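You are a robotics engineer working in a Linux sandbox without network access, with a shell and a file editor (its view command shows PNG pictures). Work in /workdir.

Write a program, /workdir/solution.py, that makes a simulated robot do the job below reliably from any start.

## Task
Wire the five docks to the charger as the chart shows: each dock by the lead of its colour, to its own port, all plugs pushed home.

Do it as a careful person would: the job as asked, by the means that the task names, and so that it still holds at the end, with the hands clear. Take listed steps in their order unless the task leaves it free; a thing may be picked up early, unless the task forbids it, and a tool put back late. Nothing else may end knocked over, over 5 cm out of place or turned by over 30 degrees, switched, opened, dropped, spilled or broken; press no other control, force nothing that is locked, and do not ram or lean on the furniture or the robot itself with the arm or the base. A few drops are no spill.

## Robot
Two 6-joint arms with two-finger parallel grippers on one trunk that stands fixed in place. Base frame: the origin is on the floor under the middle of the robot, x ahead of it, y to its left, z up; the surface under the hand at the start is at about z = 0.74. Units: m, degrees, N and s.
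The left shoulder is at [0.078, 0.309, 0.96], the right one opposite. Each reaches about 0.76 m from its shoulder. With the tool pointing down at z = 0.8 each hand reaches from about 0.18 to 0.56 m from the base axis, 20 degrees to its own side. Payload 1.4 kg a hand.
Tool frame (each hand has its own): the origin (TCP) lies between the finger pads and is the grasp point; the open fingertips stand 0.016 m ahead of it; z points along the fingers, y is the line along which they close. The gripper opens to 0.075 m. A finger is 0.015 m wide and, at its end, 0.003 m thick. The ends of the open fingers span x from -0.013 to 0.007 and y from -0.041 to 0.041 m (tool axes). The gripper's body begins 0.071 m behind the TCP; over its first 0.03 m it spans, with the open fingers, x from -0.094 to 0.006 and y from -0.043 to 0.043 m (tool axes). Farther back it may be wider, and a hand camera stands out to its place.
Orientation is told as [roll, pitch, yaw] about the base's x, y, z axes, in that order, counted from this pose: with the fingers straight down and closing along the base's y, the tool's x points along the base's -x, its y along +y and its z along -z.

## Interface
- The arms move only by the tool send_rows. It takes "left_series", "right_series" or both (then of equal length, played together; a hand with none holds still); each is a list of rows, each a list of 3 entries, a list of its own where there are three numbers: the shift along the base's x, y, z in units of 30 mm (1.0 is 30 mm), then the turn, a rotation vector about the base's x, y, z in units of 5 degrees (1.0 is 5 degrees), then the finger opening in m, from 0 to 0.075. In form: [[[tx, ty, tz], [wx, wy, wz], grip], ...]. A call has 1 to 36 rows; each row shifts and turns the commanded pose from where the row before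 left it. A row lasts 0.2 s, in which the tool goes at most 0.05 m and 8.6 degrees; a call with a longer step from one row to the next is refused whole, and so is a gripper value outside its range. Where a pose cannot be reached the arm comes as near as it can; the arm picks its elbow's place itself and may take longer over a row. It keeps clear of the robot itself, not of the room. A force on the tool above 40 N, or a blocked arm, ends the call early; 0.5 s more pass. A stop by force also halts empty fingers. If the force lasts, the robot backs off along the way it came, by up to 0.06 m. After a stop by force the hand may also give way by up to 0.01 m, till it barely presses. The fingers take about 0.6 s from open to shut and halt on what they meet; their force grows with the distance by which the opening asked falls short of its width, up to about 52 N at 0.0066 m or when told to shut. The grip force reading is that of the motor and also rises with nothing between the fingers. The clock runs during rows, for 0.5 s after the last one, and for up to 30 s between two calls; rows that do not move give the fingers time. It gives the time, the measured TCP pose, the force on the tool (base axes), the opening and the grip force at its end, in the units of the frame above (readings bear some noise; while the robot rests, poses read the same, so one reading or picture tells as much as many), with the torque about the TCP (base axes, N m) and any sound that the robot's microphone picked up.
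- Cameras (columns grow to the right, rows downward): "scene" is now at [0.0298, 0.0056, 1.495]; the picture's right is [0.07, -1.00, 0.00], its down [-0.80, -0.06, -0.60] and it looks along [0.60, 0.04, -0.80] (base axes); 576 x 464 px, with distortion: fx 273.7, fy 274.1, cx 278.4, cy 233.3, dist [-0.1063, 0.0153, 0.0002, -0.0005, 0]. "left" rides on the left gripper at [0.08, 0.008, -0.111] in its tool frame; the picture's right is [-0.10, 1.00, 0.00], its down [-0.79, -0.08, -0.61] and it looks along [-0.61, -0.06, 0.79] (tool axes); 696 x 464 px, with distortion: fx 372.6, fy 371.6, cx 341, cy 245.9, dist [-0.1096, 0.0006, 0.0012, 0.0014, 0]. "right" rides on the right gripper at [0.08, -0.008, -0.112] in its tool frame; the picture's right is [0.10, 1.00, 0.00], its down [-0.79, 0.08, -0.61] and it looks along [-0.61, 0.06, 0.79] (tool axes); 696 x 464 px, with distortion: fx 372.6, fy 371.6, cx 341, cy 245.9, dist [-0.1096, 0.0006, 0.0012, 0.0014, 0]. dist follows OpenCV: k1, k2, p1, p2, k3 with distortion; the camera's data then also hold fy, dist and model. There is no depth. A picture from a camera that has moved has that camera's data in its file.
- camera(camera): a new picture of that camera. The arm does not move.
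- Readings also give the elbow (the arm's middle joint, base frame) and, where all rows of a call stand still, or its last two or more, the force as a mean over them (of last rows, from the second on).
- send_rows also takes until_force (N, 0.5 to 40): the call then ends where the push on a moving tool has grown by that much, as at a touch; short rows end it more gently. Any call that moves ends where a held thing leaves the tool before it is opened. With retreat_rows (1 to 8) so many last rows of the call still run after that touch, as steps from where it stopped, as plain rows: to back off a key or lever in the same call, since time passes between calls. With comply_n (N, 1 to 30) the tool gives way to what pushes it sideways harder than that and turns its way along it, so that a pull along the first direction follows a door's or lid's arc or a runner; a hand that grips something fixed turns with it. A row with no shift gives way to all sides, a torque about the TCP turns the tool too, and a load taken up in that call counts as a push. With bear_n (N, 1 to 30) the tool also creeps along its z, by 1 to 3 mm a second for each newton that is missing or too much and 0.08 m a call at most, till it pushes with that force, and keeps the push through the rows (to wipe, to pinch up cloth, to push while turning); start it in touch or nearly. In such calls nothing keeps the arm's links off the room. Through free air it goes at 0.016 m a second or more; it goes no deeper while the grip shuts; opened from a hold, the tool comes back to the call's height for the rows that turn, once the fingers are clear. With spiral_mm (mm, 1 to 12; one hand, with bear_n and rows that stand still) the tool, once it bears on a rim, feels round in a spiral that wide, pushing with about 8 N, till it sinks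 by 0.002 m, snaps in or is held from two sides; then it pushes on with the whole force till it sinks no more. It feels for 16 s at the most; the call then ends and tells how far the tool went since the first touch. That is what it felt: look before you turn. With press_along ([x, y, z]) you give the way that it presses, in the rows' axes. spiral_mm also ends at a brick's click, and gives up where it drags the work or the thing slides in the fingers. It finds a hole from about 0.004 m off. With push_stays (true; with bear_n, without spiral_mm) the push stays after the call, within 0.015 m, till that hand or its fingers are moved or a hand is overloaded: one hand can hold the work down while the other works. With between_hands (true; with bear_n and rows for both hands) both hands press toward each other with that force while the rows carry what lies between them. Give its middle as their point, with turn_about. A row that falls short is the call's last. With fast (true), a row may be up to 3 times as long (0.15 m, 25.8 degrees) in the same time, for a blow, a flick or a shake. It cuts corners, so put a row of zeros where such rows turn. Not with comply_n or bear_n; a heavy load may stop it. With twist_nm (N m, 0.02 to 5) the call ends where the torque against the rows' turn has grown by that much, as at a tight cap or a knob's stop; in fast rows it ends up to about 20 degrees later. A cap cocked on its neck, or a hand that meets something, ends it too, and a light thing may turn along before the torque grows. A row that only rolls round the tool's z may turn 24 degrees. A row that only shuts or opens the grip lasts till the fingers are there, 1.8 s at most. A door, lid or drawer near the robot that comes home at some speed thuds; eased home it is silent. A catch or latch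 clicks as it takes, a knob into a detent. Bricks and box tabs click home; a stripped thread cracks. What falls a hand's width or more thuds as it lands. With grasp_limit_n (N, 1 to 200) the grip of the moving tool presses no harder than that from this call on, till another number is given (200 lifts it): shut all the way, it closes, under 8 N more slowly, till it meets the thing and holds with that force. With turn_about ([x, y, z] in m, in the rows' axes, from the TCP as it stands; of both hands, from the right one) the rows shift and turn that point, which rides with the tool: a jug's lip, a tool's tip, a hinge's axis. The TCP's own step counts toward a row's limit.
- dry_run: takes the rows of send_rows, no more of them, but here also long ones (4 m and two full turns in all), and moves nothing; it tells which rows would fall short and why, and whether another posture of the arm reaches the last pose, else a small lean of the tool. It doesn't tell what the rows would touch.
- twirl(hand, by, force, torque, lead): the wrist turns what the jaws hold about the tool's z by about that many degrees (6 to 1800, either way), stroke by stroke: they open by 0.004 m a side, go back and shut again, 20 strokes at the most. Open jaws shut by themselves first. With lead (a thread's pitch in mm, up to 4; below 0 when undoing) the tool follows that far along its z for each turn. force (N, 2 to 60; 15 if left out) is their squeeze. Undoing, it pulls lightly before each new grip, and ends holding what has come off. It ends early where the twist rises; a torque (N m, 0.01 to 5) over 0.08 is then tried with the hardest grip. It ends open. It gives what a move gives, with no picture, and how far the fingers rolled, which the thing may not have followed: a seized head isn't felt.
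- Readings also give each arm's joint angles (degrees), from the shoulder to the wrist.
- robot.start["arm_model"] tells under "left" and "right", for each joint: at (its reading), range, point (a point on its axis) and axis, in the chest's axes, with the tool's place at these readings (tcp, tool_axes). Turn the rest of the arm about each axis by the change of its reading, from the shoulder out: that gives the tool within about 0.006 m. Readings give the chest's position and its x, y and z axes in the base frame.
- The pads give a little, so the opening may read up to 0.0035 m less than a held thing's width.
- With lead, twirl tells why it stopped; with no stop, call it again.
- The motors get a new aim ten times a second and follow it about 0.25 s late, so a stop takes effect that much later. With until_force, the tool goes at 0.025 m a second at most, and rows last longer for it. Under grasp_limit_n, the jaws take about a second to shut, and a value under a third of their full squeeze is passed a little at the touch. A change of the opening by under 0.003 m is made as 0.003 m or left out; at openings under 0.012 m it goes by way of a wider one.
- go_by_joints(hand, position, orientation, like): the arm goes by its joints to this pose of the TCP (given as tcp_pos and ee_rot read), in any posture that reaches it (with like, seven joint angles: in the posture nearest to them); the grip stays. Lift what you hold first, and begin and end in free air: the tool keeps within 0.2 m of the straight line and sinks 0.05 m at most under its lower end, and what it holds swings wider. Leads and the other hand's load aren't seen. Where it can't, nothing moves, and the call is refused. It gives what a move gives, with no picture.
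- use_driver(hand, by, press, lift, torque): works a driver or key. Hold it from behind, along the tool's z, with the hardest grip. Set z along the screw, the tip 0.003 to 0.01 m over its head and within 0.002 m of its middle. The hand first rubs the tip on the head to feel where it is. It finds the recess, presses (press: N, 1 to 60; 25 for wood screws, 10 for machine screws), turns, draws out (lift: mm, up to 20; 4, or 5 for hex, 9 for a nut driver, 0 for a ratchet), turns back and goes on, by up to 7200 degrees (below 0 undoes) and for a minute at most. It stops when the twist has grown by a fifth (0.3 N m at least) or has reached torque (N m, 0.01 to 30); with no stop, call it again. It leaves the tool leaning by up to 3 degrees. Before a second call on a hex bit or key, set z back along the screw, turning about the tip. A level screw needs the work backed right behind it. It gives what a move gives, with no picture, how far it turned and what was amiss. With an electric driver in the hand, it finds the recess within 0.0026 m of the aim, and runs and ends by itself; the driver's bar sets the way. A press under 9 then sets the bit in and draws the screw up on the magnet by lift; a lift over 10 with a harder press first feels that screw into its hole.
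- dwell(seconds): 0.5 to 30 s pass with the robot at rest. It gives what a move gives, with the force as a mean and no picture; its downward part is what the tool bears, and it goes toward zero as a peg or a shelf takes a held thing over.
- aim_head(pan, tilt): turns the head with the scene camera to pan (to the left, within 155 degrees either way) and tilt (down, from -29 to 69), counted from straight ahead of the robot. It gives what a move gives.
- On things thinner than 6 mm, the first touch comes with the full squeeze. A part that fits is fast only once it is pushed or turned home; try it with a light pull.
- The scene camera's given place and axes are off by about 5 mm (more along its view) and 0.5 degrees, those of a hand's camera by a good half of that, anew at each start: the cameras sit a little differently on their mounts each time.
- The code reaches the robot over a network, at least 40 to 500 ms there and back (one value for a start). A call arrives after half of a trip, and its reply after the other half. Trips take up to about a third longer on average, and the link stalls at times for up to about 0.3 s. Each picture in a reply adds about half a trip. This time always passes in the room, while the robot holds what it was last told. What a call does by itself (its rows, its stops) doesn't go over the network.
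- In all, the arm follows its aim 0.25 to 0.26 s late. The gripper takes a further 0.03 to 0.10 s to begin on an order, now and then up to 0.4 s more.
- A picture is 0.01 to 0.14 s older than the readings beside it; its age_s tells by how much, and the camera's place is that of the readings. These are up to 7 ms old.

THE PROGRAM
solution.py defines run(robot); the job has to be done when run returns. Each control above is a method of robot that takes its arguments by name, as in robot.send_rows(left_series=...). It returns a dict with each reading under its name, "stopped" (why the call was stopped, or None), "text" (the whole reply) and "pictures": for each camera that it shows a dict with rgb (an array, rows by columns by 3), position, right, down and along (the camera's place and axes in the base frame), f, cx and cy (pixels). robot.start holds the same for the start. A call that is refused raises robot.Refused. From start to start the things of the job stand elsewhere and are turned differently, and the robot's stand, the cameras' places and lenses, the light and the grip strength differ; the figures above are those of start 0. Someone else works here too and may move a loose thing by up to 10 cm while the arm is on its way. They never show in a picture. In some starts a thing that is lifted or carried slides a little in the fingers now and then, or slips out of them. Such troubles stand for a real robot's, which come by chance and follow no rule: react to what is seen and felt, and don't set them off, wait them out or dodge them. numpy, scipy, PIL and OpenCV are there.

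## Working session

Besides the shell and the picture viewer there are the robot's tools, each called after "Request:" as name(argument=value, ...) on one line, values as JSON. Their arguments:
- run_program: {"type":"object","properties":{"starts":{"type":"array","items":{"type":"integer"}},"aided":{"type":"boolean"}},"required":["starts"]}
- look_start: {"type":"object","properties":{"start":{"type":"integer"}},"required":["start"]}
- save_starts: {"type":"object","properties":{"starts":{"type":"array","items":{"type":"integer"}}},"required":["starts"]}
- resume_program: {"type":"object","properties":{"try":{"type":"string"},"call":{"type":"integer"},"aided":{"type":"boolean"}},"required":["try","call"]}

Start 0 reads:
clock: 0.0
left_tcp_pos: [0.2777, 0.4411, 0.9773]
left_ee_rot: [0.5, 0.4, 0.5]
left_contact_force: [0.3, -1.3, -1.6]
left_wrist_torque: [-0.02, 0.0, 0.01]
left_width: 0.075
left_grip_force: 0.0
left_joint angles: [-28.0, 5.6, 0.0, 99.4, 75.1, 90.7, -27.5]
left_elbow: [0.1009, 0.322, 1.2228]
right_tcp_pos: [0.3318, -0.2124, 0.9793]
right_ee_rot: [0.6, 0.1, 0.4]
right_contact_force: [-0.5, -1.1, 0.4]
right_wrist_torque: [0.03, -0.01, -0.02]
right_width: 0.075
right_grip_force: 0.0
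right_joint angles: [15.2, 12.1, 0.0, 91.3, 76.5, 89.4, 14.8]
right_elbow: [0.133, -0.2798, 1.2182]
chest position: [-0.0001, -0.0001, 0.9599]
chest axes: [[1.0, 0.0, 0.0], [0.0, 1.0, 0.0], [0.0, 0.0, 1.0]]
head pan, tilt: [4.3, 53.2]
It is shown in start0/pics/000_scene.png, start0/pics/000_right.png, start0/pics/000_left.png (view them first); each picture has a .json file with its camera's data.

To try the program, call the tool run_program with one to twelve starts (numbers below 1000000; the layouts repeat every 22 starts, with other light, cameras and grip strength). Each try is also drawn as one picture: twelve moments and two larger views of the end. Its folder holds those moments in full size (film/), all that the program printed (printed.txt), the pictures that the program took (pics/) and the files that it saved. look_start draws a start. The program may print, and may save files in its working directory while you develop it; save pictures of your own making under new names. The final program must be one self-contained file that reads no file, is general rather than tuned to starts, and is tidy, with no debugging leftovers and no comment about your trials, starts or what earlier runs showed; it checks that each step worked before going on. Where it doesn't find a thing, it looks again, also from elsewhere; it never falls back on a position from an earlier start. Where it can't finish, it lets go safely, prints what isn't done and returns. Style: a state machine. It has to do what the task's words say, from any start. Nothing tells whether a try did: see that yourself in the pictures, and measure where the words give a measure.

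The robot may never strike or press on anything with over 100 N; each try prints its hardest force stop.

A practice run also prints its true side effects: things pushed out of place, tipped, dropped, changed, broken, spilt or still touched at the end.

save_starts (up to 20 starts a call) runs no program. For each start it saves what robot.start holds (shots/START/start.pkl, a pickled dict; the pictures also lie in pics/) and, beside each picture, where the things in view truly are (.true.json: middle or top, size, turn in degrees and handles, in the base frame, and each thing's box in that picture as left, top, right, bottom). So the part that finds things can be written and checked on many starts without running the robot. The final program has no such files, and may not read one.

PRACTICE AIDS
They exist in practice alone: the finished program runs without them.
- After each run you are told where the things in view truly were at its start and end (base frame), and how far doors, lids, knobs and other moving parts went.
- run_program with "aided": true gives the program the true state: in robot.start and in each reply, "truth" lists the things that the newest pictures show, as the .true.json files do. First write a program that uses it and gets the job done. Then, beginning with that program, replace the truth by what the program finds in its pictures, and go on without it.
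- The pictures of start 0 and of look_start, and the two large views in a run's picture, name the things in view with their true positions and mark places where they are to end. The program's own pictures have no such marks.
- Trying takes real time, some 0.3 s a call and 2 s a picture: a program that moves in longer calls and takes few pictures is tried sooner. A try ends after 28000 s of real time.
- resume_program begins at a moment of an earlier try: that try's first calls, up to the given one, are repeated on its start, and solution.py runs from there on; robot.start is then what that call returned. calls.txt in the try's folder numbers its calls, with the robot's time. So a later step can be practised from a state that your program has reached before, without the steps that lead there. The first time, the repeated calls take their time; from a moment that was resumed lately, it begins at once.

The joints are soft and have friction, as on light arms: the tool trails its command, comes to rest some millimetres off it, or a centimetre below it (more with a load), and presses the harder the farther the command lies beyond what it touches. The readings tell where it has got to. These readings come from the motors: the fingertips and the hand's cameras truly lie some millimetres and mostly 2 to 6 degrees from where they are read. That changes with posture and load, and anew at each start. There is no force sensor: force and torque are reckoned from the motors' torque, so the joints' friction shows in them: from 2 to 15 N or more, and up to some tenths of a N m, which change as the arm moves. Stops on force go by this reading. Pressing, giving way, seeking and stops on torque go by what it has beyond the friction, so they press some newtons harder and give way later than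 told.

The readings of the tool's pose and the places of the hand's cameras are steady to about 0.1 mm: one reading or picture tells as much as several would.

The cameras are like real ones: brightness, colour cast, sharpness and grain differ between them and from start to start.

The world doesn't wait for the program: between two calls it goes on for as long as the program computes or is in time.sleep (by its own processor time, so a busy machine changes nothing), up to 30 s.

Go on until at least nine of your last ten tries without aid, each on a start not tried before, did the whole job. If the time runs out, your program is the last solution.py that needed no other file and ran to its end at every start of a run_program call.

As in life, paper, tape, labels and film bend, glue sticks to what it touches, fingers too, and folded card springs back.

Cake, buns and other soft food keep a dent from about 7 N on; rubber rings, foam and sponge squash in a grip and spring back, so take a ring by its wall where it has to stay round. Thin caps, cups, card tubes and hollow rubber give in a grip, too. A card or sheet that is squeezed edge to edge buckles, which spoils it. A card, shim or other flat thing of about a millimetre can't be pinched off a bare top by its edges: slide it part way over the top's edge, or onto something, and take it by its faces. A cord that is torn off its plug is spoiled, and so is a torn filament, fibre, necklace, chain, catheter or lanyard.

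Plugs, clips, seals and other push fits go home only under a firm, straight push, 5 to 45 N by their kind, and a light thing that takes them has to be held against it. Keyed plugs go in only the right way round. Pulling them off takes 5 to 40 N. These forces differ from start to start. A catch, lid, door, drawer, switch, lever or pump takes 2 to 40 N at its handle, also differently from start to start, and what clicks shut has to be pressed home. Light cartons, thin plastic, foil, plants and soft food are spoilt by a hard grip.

```bash
cd /workdir; ls -laR . | head -50; cat start0/pics/*.json; nproc; free -g; python3 -c "import cv2, scipy, numpy; print(cv2.__version__, scipy.__version__, numpy.__version__)"; python3 --version
```

```text
.:
total 16
drwxr-xr-x  4 agent agent 4096 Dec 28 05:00 .
drwxr-xr-x 22 root  root  4096 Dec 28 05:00 ..
drwxr-xr-x  2 agent agent 4096 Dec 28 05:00 pics
drwxr-xr-x  3 agent agent 4096 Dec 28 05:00 start0

./pics:
total 8
drwxr-xr-x 2 agent agent 4096 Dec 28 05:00 .
drwxr-xr-x 4 agent agent 4096 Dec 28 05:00 ..

./start0:
total 12
drwxr-xr-x 3 agent agent 4096 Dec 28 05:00 .
drwxr-xr-x 4 agent agent 4096 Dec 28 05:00 ..
drwxr-xr-x 2 agent agent 4096 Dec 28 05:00 pics

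./start0/pics:
total 1292
drwxr-xr-x 2 agent agent   4096 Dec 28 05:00 .
drwxr-xr-x 3 agent agent   4096 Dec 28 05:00 ..
-rw-r--r-- 1 agent agent    274 Jan  1  1970 000_left.json
-rw-r--r-- 1 agent agent 401766 Jan  1  1970 000_left.png
-rw-r--r-- 1 agent agent    275 Jan  1  1970 000_right.json
-rw-r--r-- 1 agent agent 513847 Jan  1  1970 000_right.png
-rw-r--r-- 1 agent agent    276 Jan  1  1970 000_scene.json
-rw-r--r-- 1 agent agent 380898 Jan  1  1970 000_scene.png
{"position": [0.1984, 0.4476, 1.0889], "right": [0.0892, 0.996, 0.0086], "down": [0.7927, -0.0763, 0.6048], "along": [0.603, -0.047, -0.7964], "f": 372.6, "cx": 341.0, "cy": 245.9, "fy": 371.6, "dist": [-0.1096, 0.0006, 0.0012, 0.0014, 0], "model": "radial", "age_s": 0.028}{"position": [0.2527, -0.2231, 1.0915], "right": [-0.104, 0.9945, 0.011], "down": [0.7886, 0.0757, 0.6103], "along": [0.6061, 0.0721, -0.7921], "f": 372.6, "cx": 341.0, "cy": 245.9, "fy": 371.6, "dist": [-0.1096, 0.0006, 0.0012, 0.0014, 0], "model": "radial", "age_s": 0.048}{"position": [0.0298, 0.0056, 1.495], "right": [0.0742, -0.9972, 0.0], "down": [-0.7989, -0.0595, -0.5986], "along": [0.5969, 0.0444, -0.8011], "f": 273.7, "cx": 278.4, "cy": 233.3, "fy": 274.1, "dist": [-0.1063, 0.0153, 0.0002, -0.0005, 0], "model": "radial", "age_s": 0.043}2
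               total        used        free      shared  buff/cache   available
Mem:               3           0           3           0           0           3
Swap:              0           0           0
4.12.0 1.16.1 2.3.5
Python 3.13.15
```

View /workdir/start0/pics/000_scene.png

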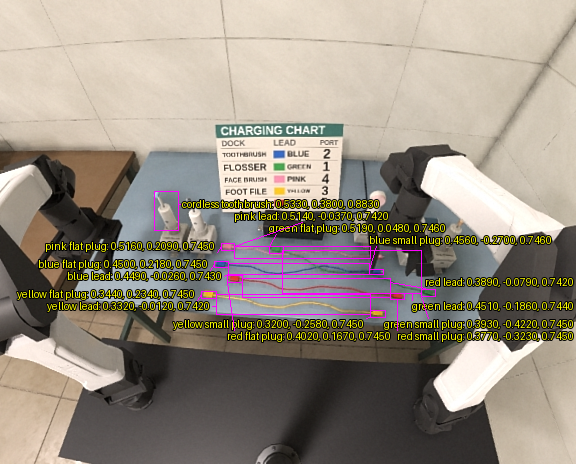

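View /workdir/start0/pics/000_right.png

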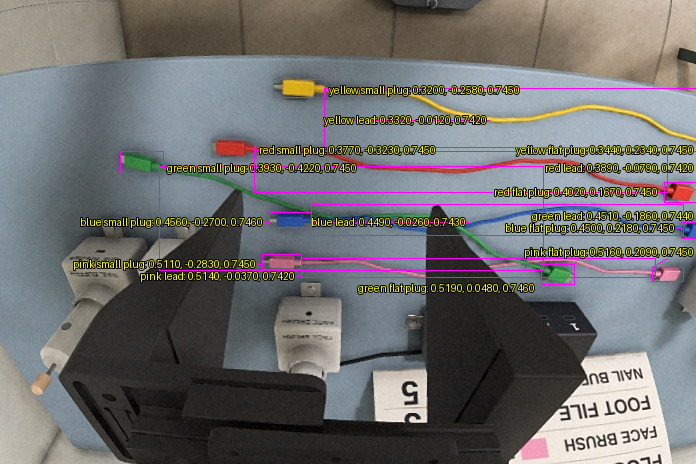

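View /workdir/start0/pics/000_left.png

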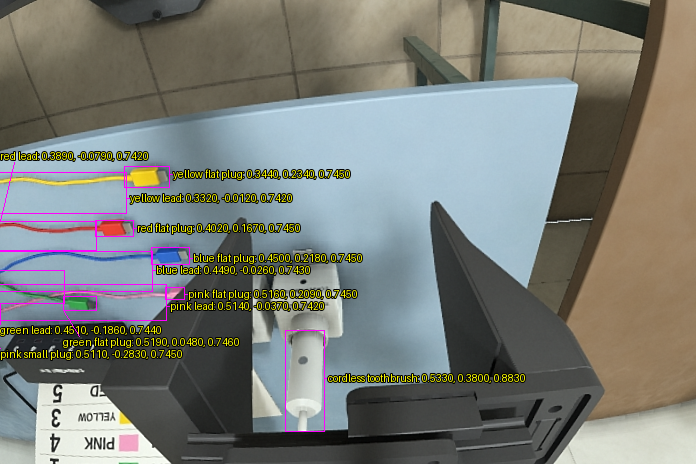

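Request:
save_starts(starts=[0,1,2,3,4,5,6,7,8,9,10,11,12,13,14,15,16,17,18,19])

```text
shots/0: start.pkl, pics/000_scene.true.json, pics/000_right.true.json, pics/000_left.true.json
shots/1: start.pkl, pics/000_scene.true.json, pics/000_right.true.json, pics/000_left.true.json
shots/2: start.pkl, pics/000_scene.true.json, pics/000_right.true.json, pics/000_left.true.json
shots/3: start.pkl, pics/000_scene.true.json, pics/000_right.true.json, pics/000_left.true.json
shots/4: start.pkl, pics/000_scene.true.json, pics/000_right.true.json, pics/000_left.true.json
shots/5: start.pkl, pics/000_scene.true.json, pics/000_right.true.json, pics/000_left.true.json
shots/6: start.pkl, pics/000_scene.true.json, pics/000_right.true.json, pics/000_left.true.json
shots/7: start.pkl, pics/000_scene.true.json, pics/000_right.true.json, pics/000_left.true.json
shots/8: start.pkl, pics/000_scene.true.json, pics/000_right.true.json, pics/000_left.true.json
shots/9: start.pkl, pics/000_scene.true.json, pics/000_right.true.json, pics/000_left.true.json
shots/10: start.pkl, pics/000_scene.true.json, pics/000_right.true.json, pics/000_left.true.json
shots/11: start.pkl, pics/000_scene.true.json, pics/000_right.true.json, pics/000_left.true.json
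shots/12: start.pkl, pics/000_scene.true.json, pics/000_right.true.json, pics/000_left.true.json
shots/13: start.pkl, pics/000_scene.true.json, pics/000_right.true.json, pics/000_left.true.json
shots/14: start.pkl, pics/000_scene.true.json, pics/000_right.true.json, pics/000_left.true.json
shots/15: start.pkl, pics/000_scene.true.json, pics/000_right.true.json, pics/000_left.true.json
shots/16: start.pkl, pics/000_scene.true.json, pics/000_right.true.json, pics/000_left.true.json
shots/17: start.pkl, pics/000_scene.true.json, pics/000_right.true.json, pics/000_left.true.json
shots/18: start.pkl, pics/000_scene.true.json, pics/000_right.true.json, pics/000_left.true.json
shots/19: start.pkl, pics/000_scene.true.json, pics/000_right.true.json, pics/000_left.true.json
```

```bash
cd /workdir; ls -R shots/0; cat shots/0/pics/000_scene.true.json; echo; cat shots/0/pics/000_right.true.json; echo; python3 -c "
import pickle
d=pickle.load(open('shots/0/start.pkl','rb'))
for k,v in d.items():
    if k=='pictures':
        for kk,vv in v.items(): print(kk,{a:(b.shape if hasattr(b,'shape') else b) for a,b in vv.items()})
    else: print(k,':',v)
"; pip list 2>/dev/null
```

```text
shots/0:
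pics
start.pkl

shots/0/pics:
000_left.json
000_left.png
000_left.true.json
000_right.json
000_right.png
000_right.true.json
000_scene.json
000_scene.png
000_scene.true.json
{"time_s": 0.0, "things": [{"name": "blue lead", "centre": [0.449, -0.026, 0.743], "corners": [[0.45, 0.197, 0.745], [0.455, -0.249, 0.747], [0.455, -0.249, 0.747], [0.45, 0.197, 0.745]], "top_z": 0.747, "box": [228, 263, 369, 274]}, {"name": "blue flat plug", "centre": [0.45, 0.218, 0.745], "size": [0.017, 0.011, 0.046], "yaw": -1.0, "tilt": 90, "foot_top_z": [0.74, 0.751], "box": [214, 261, 228, 267]}, {"name": "blue small plug", "centre": [0.456, -0.27, 0.746], "size": [0.013, 0.011, 0.046], "yaw": -178.0, "tilt": 87, "foot_top_z": [0.74, 0.753], "box": [369, 269, 383, 274]}, {"name": "green lead", "centre": [0.451, -0.186, 0.744], "corners": [[0.398, -0.403, 0.745], [0.398, -0.403, 0.745], [0.513, 0.028, 0.747], [0.513, 0.028, 0.747]], "top_z": 0.747, "box": [282, 250, 421, 293]}, {"name": "green flat plug", "centre": [0.519, 0.048, 0.746], "size": [0.017, 0.011, 0.046], "yaw": -17.0, "tilt": 87, "foot_top_z": [0.74, 0.753], "box": [269, 246, 283, 253]}, {"name": "green small plug", "centre": [0.393, -0.422, 0.745], "size": [0.013, 0.011, 0.044], "yaw": 166.0, "tilt": 90, "foot_top_z": [0.74, 0.751], "box": [421, 289, 435, 296]}, {"name": "pink lead", "centre": [0.514, -0.037, 0.742], "corners": [[0.516, 0.188, 0.745], [0.511, -0.262, 0.745], [0.511, -0.262, 0.745], [0.516, 0.188, 0.745]], "top_z": 0.745, "box": [234, 246, 370, 258]}, {"name": "pink flat plug", "centre": [0.516, 0.209, 0.745], "size": [0.017, 0.011, 0.046], "yaw": 0.0, "tilt": 90, "foot_top_z": [0.74, 0.751], "box": [221, 243, 234, 250]}, {"name": "pink small plug", "centre": [0.511, -0.283, 0.745], "size": [0.013, 0.011, 0.046],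 "yaw": 180.0, "tilt": 90, "foot_top_z": [0.74, 0.751]}, {"name": "yellow lead", "centre": [0.332, -0.012, 0.742], "corners": [[0.343, 0.213, 0.745], [0.321, -0.236, 0.745], [0.321, -0.236, 0.745], [0.343, 0.213, 0.745]], "top_z": 0.745, "box": [216, 294, 370, 314]}, {"name": "yellow flat plug", "centre": [0.344, 0.234, 0.745], "size": [0.017, 0.011, 0.046], "yaw": -3.0, "tilt": 90, "foot_top_z": [0.74, 0.751], "box": [201, 291, 216, 298]}, {"name": "yellow small plug", "centre": [0.32, -0.258, 0.745], "size": [0.013, 0.011, 0.046], "yaw": 177.0, "tilt": 90, "foot_top_z": [0.74, 0.751], "box": [370, 310, 385, 317]}, {"name": "red lead", "centre": [0.389, -0.079, 0.742], "corners": [[0.401, 0.146, 0.745], [0.378, -0.304, 0.745], [0.378, -0.304, 0.745], [0.401, 0.146, 0.745]], "top_z": 0.745, "box": [242, 278, 390, 297]}, {"name": "red flat plug", "centre": [0.402, 0.167, 0.745], "size": [0.017, 0.011, 0.046], "yaw": -3.0, "tilt": 90, "foot_top_z": [0.74, 0.751], "box": [227, 275, 242, 282]}, {"name": "red small plug", "centre": [0.377, -0.323, 0.745], "size": [0.013, 0.011, 0.044], "yaw": 177.0, "tilt": 90, "foot_top_z": [0.74, 0.751], "box": [390, 293, 404, 299]}, {"name": "cordless toothbrush", "centre": [0.533, 0.38, 0.883], "size": [0.035, 0.035, 0.17], "yaw": -90.0, "tilt": 0, "foot_top_z": [0.798, 0.968], "box": [154, 191, 178, 230]}]}
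{"time_s": 0.0, "things": [{"name": "blue lead", "centre": [0.449, -0.026, 0.743], "corners": [[0.45, 0.197, 0.745], [0.455, -0.249, 0.747], [0.455, -0.249, 0.747], [0.45, 0.197, 0.745]], "top_z": 0.747, "box": [311, 204, 683, 235]}, {"name": "blue flat plug", "centre": [0.45, 0.218, 0.745], "size": [0.017, 0.011, 0.046], "yaw": -1.0, "tilt": 90, "foot_top_z": [0.74, 0.751], "box": [681, 222, 711, 238]}, {"name": "blue small plug", "centre": [0.456, -0.27, 0.746], "size": [0.013, 0.011, 0.046], "yaw": -178.0, "tilt": 87, "foot_top_z": [0.74, 0.753], "box": [269, 212, 311, 227]}, {"name": "green lead", "centre": [0.451, -0.186, 0.744], "corners": [[0.398, -0.403, 0.745], [0.398, -0.403, 0.745], [0.513, 0.028, 0.747], [0.513, 0.028, 0.747]], "top_z": 0.747, "box": [159, 166, 543, 270]}, {"name": "green flat plug", "centre": [0.519, 0.048, 0.746], "size": [0.017, 0.011, 0.046], "yaw": -17.0, "tilt": 87, "foot_top_z": [0.74, 0.753], "box": [541, 264, 574, 284]}, {"name": "green small plug", "centre": [0.393, -0.422, 0.745], "size": [0.013, 0.011, 0.044], "yaw": 166.0, "tilt": 90, "foot_top_z": [0.74, 0.751], "box": [120, 151, 163, 173]}, {"name": "pink lead", "centre": [0.514, -0.037, 0.742], "corners": [[0.516, 0.188, 0.745], [0.511, -0.262, 0.745], [0.511, -0.262, 0.745], [0.516, 0.188, 0.745]], "top_z": 0.745, "box": [301, 258, 655, 277]}, {"name": "pink flat plug", "centre": [0.516, 0.209, 0.745], "size": [0.017, 0.011, 0.046], "yaw": 0.0, "tilt": 90, "foot_top_z": [0.74, 0.751], "box": [652, 267, 683, 281]}, {"name": "pink small plug", "centre": [0.511, -0.283, 0.745], "size": [0.013, 0.011, 0.046], "yaw": 180.0, "tilt": 90, "foot_top_z": [0.74, 0.751], "box": [262, 254, 301, 269]}, {"name": "yellow lead", "centre": [0.332, -0.012, 0.742], "corners": [[0.343, 0.213, 0.745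], [0.321, -0.236, 0.745], [0.321, -0.236, 0.745], [0.343, 0.213, 0.745]], "top_z": 0.745, "box": [324, 88, 727, 151]}, {"name": "yellow flat plug", "centre": [0.344, 0.234, 0.745], "size": [0.017, 0.011, 0.046], "yaw": -3.0, "tilt": 90, "foot_top_z": [0.74, 0.751], "box": [723, 140, 750, 164]}, {"name": "yellow small plug", "centre": [0.32, -0.258, 0.745], "size": [0.013, 0.011, 0.046], "yaw": 177.0, "tilt": 90, "foot_top_z": [0.74, 0.751], "box": [273, 79, 325, 97]}, {"name": "red lead", "centre": [0.389, -0.079, 0.742], "corners": [[0.401, 0.146, 0.745], [0.378, -0.304, 0.745], [0.378, -0.304, 0.745], [0.401, 0.146, 0.745]], "top_z": 0.745, "box": [254, 147, 667, 192]}, {"name": "red flat plug", "centre": [0.402, 0.167, 0.745], "size": [0.017, 0.011, 0.046], "yaw": -3.0, "tilt": 90, "foot_top_z": [0.74, 0.751], "box": [664, 182, 698, 202]}, {"name": "red small plug", "centre": [0.377, -0.323, 0.745], "size": [0.013, 0.011, 0.044], "yaw": 177.0, "tilt": 90, "foot_top_z": [0.74, 0.751], "box": [211, 139, 255, 157]}, {"name": "cordless toothbrush", "centre": [0.533, 0.38, 0.883], "size": [0.035, 0.035, 0.17], "yaw": -90.0, "tilt": 0, "foot_top_z": [0.798, 0.968]}]}
stopped : None
text : clock: 0.0
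left_tcp_pos: [0.2777, 0.4411, 0.9773]
left_ee_rot: [0.5, 0.4, 0.5]
left_contact_force: [0.3, -1.3, -1.6]
left_wrist_torque: [-0.02, 0.0, 0.01]
left_width: 0.075
left_grip_force: 0.0
left_joint angles: [-28.0, 5.6, 0.0, 99.4, 75.1, 90.7, -27.5]
left_elbow: [0.1009, 0.322, 1.2228]
right_tcp_pos: [0.3318, -0.2124, 0.9793]
right_ee_rot: [0.6, 0.1, 0.4]
right_contact_force: [-0.5, -1.1, 0.4]
right_wrist_torque: [0.03, -0.01, -0.02]
right_width: 0.075
right_grip_force: 0.0
right_joint angles: [15.2, 12.1, 0.0, 91.3, 76.5, 89.4, 14.8]
right_elbow: [0.133, -0.2798, 1.2182]
chest position: [-0.0001, -0.0001, 0.9599]
chest axes: [[1.0, 0.0, 0.0], [0.0, 1.0, 0.0], [0.0, 0.0, 1.0]]
head pan, tilt: [4.3, 53.2]
clock : 0.0
left_tcp_pos : [0.2777, 0.4411, 0.9773]
left_ee_rot : [0.5, 0.4, 0.5]
left_contact_force : [0.3, -1.3, -1.6]
left_wrist_torque : [-0.02, 0.0, 0.01]
left_width : 0.075
left_grip_force : 0.0
left_joint angles : [-28.0, 5.6, 0.0, 99.4, 75.1, 90.7, -27.5]
left_elbow : [0.1009, 0.322, 1.2228]
right_tcp_pos : [0.3318, -0.2124, 0.9793]
right_ee_rot : [0.6, 0.1, 0.4]
right_contact_force : [-0.5, -1.1, 0.4]
right_wrist_torque : [0.03, -0.01, -0.02]
right_width : 0.075
right_grip_force : 0.0
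right_joint angles : [15.2, 12.1, 0.0, 91.3, 76.5, 89.4, 14.8]
right_elbow : [0.133, -0.2798, 1.2182]
chest position : [-0.0001, -0.0001, 0.9599]
chest axes : [[1.0, 0.0, 0.0], [0.0, 1.0, 0.0], [0.0, 0.0, 1.0]]
head pan, tilt : [4.3, 53.2]
scene {'position': (3,), 'right': (3,), 'down': (3,), 'along': (3,), 'f': 273.7, 'cx': 278.4, 'cy': 233.3, 'fy': 274.1, 'dist': (5,), 'model': 'radial', 'age_s': 0.043, 'rgb': (464, 576, 3)}
right {'position': (3,), 'right': (3,), 'down': (3,), 'along': (3,), 'f': 372.6, 'cx': 341.0, 'cy': 245.9, 'fy': 371.6, 'dist': (5,), 'model': 'radial', 'age_s': 0.048, 'rgb': (464, 696, 3)}
left {'position': (3,), 'right': (3,), 'down': (3,), 'along': (3,), 'f': 372.6, 'cx': 341.0, 'cy': 245.9, 'fy': 371.6, 'dist': (5,), 'model': 'radial', 'age_s': 0.028, 'rgb': (464, 696, 3)}
arm_model : {'left': {'at': [-28.03, 5.64, 0.0, 99.39, 75.09, 90.65, -27.54], 'range': [[-148.0, 173.0], [-88.0, 118.0], [0.0, 0.0], [2.0, 175.0], [-88.0, 88.0], [2.0, 178.0], [-118.0, 118.0]], 'point': [[0.06, 0.3, -0.0409], [0.0777, 0.3094, 0.0], [0.0777, 0.3094, 0.0], [0.1005, 0.3216, 0.2627], [0.3231, 0.4401, 0.2571], [0.3579, 0.4586, 0.1831], [0.3227, 0.4403, 0.1478]], 'axis': [[0.0, 0.0, -1.0], [-0.4699, 0.8827, 0.0], [0.0, 0.0, 0.0], [-0.4699, 0.8827, 0.0], [-0.4699, 0.8827, 0.0], [0.8827, 0.4699, -0.0021], [0.0072, -0.0091, 0.9999]], 'slides': [False, False, False, False, False, False, False], 'tcp': [0.2778, 0.4412, 0.0172], 'tool_axes': [[-0.9999, -0.0086, 0.0071], [-0.0086, 0.9999, 0.0092], [-0.0072, 0.0091, -0.9999]]}, 'right': {'at': [15.22, 12.11, 0.0, 91.32, 76.54, 89.38, 14.84], 'range': [[-148.0, 173.0], [-88.0, 118.0], [0.0, 0.0], [2.0, 175.0], [-88.0, 88.0], [2.0, 178.0], [-118.0, 118.0]], 'point': [[0.06, -0.3, -0.0409], [0.0793, -0.2947, 0.0], [0.0793, -0.2947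, 0.0], [0.1327, -0.2802, 0.2581], [0.3761, -0.214, 0.2596], [0.4143, -0.2036, 0.1856], [0.3761, -0.2136, 0.1503]], 'axis': [[0.0, 0.0, 1.0], [-0.2625, 0.9649, 0.0], [0.0, 0.0, 0.0], [-0.2625, 0.9649, 0.0], [-0.2625, 0.9649, 0.0], [-0.9649, -0.2625, -0.0006], [-0.0023, 0.0106, -0.9999]], 'slides': [False, False, False, False, False, False, False], 'tcp': [0.3318, -0.2125, 0.0194], 'tool_axes': [[-1.0, -0.0065, 0.0022], [-0.0065, 0.9999, 0.0106], [-0.0023, 0.0106, -0.9999]]}}
```

Request:
save_starts(starts=[20,21])

```text
shots/20: start.pkl, pics/000_scene.true.json, pics/000_right.true.json, pics/000_left.true.json
shots/21: start.pkl, pics/000_scene.true.json, pics/000_right.true.json, pics/000_left.true.json
```

```bash
cd /workdir; mkdir -p tmp; python3 -c "
import pickle,cv2,numpy as np
ims=[]
for s in range(22):
    d=pickle.load(open(f'shots/{s}/start.pkl','rb'))
    p=d['pictures']['scene']
    print(s,p['rgb'].shape,p['f'],p['position'],d['head pan, tilt'],d['left_tcp_pos'],d['right_tcp_pos'],d['chest position'])
    im=p['rgb'][90:350,90:490]
    im=cv2.resize(im,None,fx=2,fy=2,interpolation=cv2.INTER_CUBIC)
    cv2.putText(im,str(s),(10,30),0,1,(255,0,0),2)
    ims.append(im[:,:,::-1])
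ims+= [ims[0]*0]*2
for k in range(4):
    g=ims[k*6:k*6+6]
    cv2.imwrite(f'tmp/sc{k}.png',np.vstack([np.hstack(g[i*2:i*2+2]) for i in range(3)]))
"
```

```text
0 (464, 576, 3) 273.7 [0.0298 0.0056 1.495 ] [4.3, 53.2] [0.2777, 0.4411, 0.9773] [0.3318, -0.2124, 0.9793] [-0.0001, -0.0001, 0.9599]
1 (464, 576, 3) 282.0 [ 0.0196 -0.0093  1.4843] [-8.1, 61.8] [0.3186, 0.1004, 0.98] [0.2466, -0.1127, 1.0233] [-0.0, -0.0, 0.9602]
2 (464, 576, 3) 306.9 [0.0246 0.0095 1.4894] [7.7, 57.6] [0.3388, 0.2903, 0.9799] [0.2671, -0.0452, 0.9787] [-0.0001, -0.0001, 0.9602]
3 (464, 576, 3) 317.4 [0.0197 0.01   1.4845] [8.7, 61.6] [0.3396, 0.2014, 0.979] [0.2614, -0.0826, 1.0036] [-0.0, -0.0, 0.9599]
4 (464, 576, 3) 299.9 [ 0.0179 -0.0103  1.4831] [-9.1, 63.0] [0.3141, 0.1182, 0.979] [0.3328, -0.2108, 0.9797] [0.0001, -0.0, 0.9601]
5 (464, 576, 3) 344.0 [ 0.0321 -0.0028  1.4978] [-2.1, 51.2] [0.2794, 0.442, 1.0049] [0.335, -0.2061, 0.9793] [0.0002, 0.0002, 0.96]
6 (464, 576, 3) 273.2 [0.0208 0.0044 1.4851] [3.7, 61.2] [0.2926, 0.1618, 0.9794] [0.258, -0.0928, 1.0267] [0.0, 0.0, 0.96]
7 (464, 576, 3) 337.1 [0.0216 0.0099 1.4864] [8.3, 60.1] [0.3364, 0.2078, 0.9791] [0.2619, -0.0729, 0.9791] [-0.0, -0.0001, 0.96]
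8 (464, 576, 3) 285.4 [2.3400e-02 1.4000e-03 1.4875e+00] [1.1, 59.2] [0.3182, 0.235, 1.0172] [0.2635, -0.0667, 0.9793] [-0.0001, 0.0001, 0.9599]
9 (464, 576, 3) 332.2 [0.0176 0.0045 1.482 ] [4.0, 63.8] [0.3142, 0.1065, 0.98] [0.2966, -0.1481, 0.9792] [-0.0, 0.0, 0.96]
10 (464, 576, 3) 275.4 [ 0.0242 -0.0063  1.4887] [-5.1, 58.2] [0.2637, 0.0763, 0.9791] [0.3267, -0.2216, 0.9794] [-0.0002, -0.0, 0.9599]
11 (464, 576, 3) 321.4 [ 0.0231 -0.0135  1.4885] [-11.0, 58.4] [0.2779, 0.4398, 0.9782] [0.2808, -0.1779, 1.0209] [0.0001, 0.0002, 0.9601]
12 (464, 576, 3) 343.6 [0.0187 0.0244 1.4874] [20.7, 59.3] [0.3302, 0.2193, 0.979] [0.2667, -0.0409, 0.9793] [0.0, -0.0, 0.9601]
13 (464, 576, 3) 349.5 [ 0.0192 -0.0104  1.4842] [-9.1, 61.9] [0.2659, 0.0585, 1.0073] [0.3008, -0.1539, 1.01] [-0.0, 0.0001, 0.9601]
14 (464, 576, 3) 348.8 [ 0.0207 -0.0188  1.4874] [-15.8, 59.2] [0.2667, 0.0567, 0.9807] [0.2993, -0.2569, 1.0247] [-0.0001, -0.0, 0.96]
15 (464, 576, 3) 354.9 [0.0205 0.0078 1.4851] [6.7, 61.2] [0.2985, 0.1463, 1.0042] [0.2566, -0.0852, 1.0265] [0.0, -0.0, 0.96]
16 (464, 576, 3) 290.5 [0.03   0.0144 1.4967] [10.7, 51.9] [0.2985, 0.2593, 0.9803] [0.293, -0.4117, 0.9766] [0.0, -0.0001, 0.9602]
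17 (464, 576, 3) 277.1 [ 0.021  -0.0017  1.4852] [-1.4, 61.1] [0.2973, 0.1466, 0.9795] [0.3147, -0.1033, 0.9799] [0.0002, 0.0, 0.9599]
18 (464, 576, 3) 292.4 [0.0303 0.0035 1.4955] [2.6, 52.9] [0.3371, 0.2053, 0.9796] [0.2787, -0.4366, 0.9761] [0.0, -0.0001, 0.9601]
19 (464, 576, 3) 305.1 [ 0.0244 -0.0044  1.4887] [-3.7, 58.2] [0.3088, 0.1218, 0.98] [0.2462, -0.4817, 0.9767] [-0.0001, 0.0001, 0.9599]
20 (464, 576, 3) 302.0 [0.0193 0.0191 1.4861] [16.3, 60.3] [0.2999, 0.1468, 0.9791] [0.2648, -0.0565, 0.9795] [0.0, -0.0001, 0.9601]
21 (464, 576, 3) 295.6 [ 0.0162 -0.0102  1.4815] [-9.3, 64.3] [0.2601, 0.092, 1.0069] [0.3246, -0.2235, 0.9791] [-0.0001, -0.0001, 0.9601]
```

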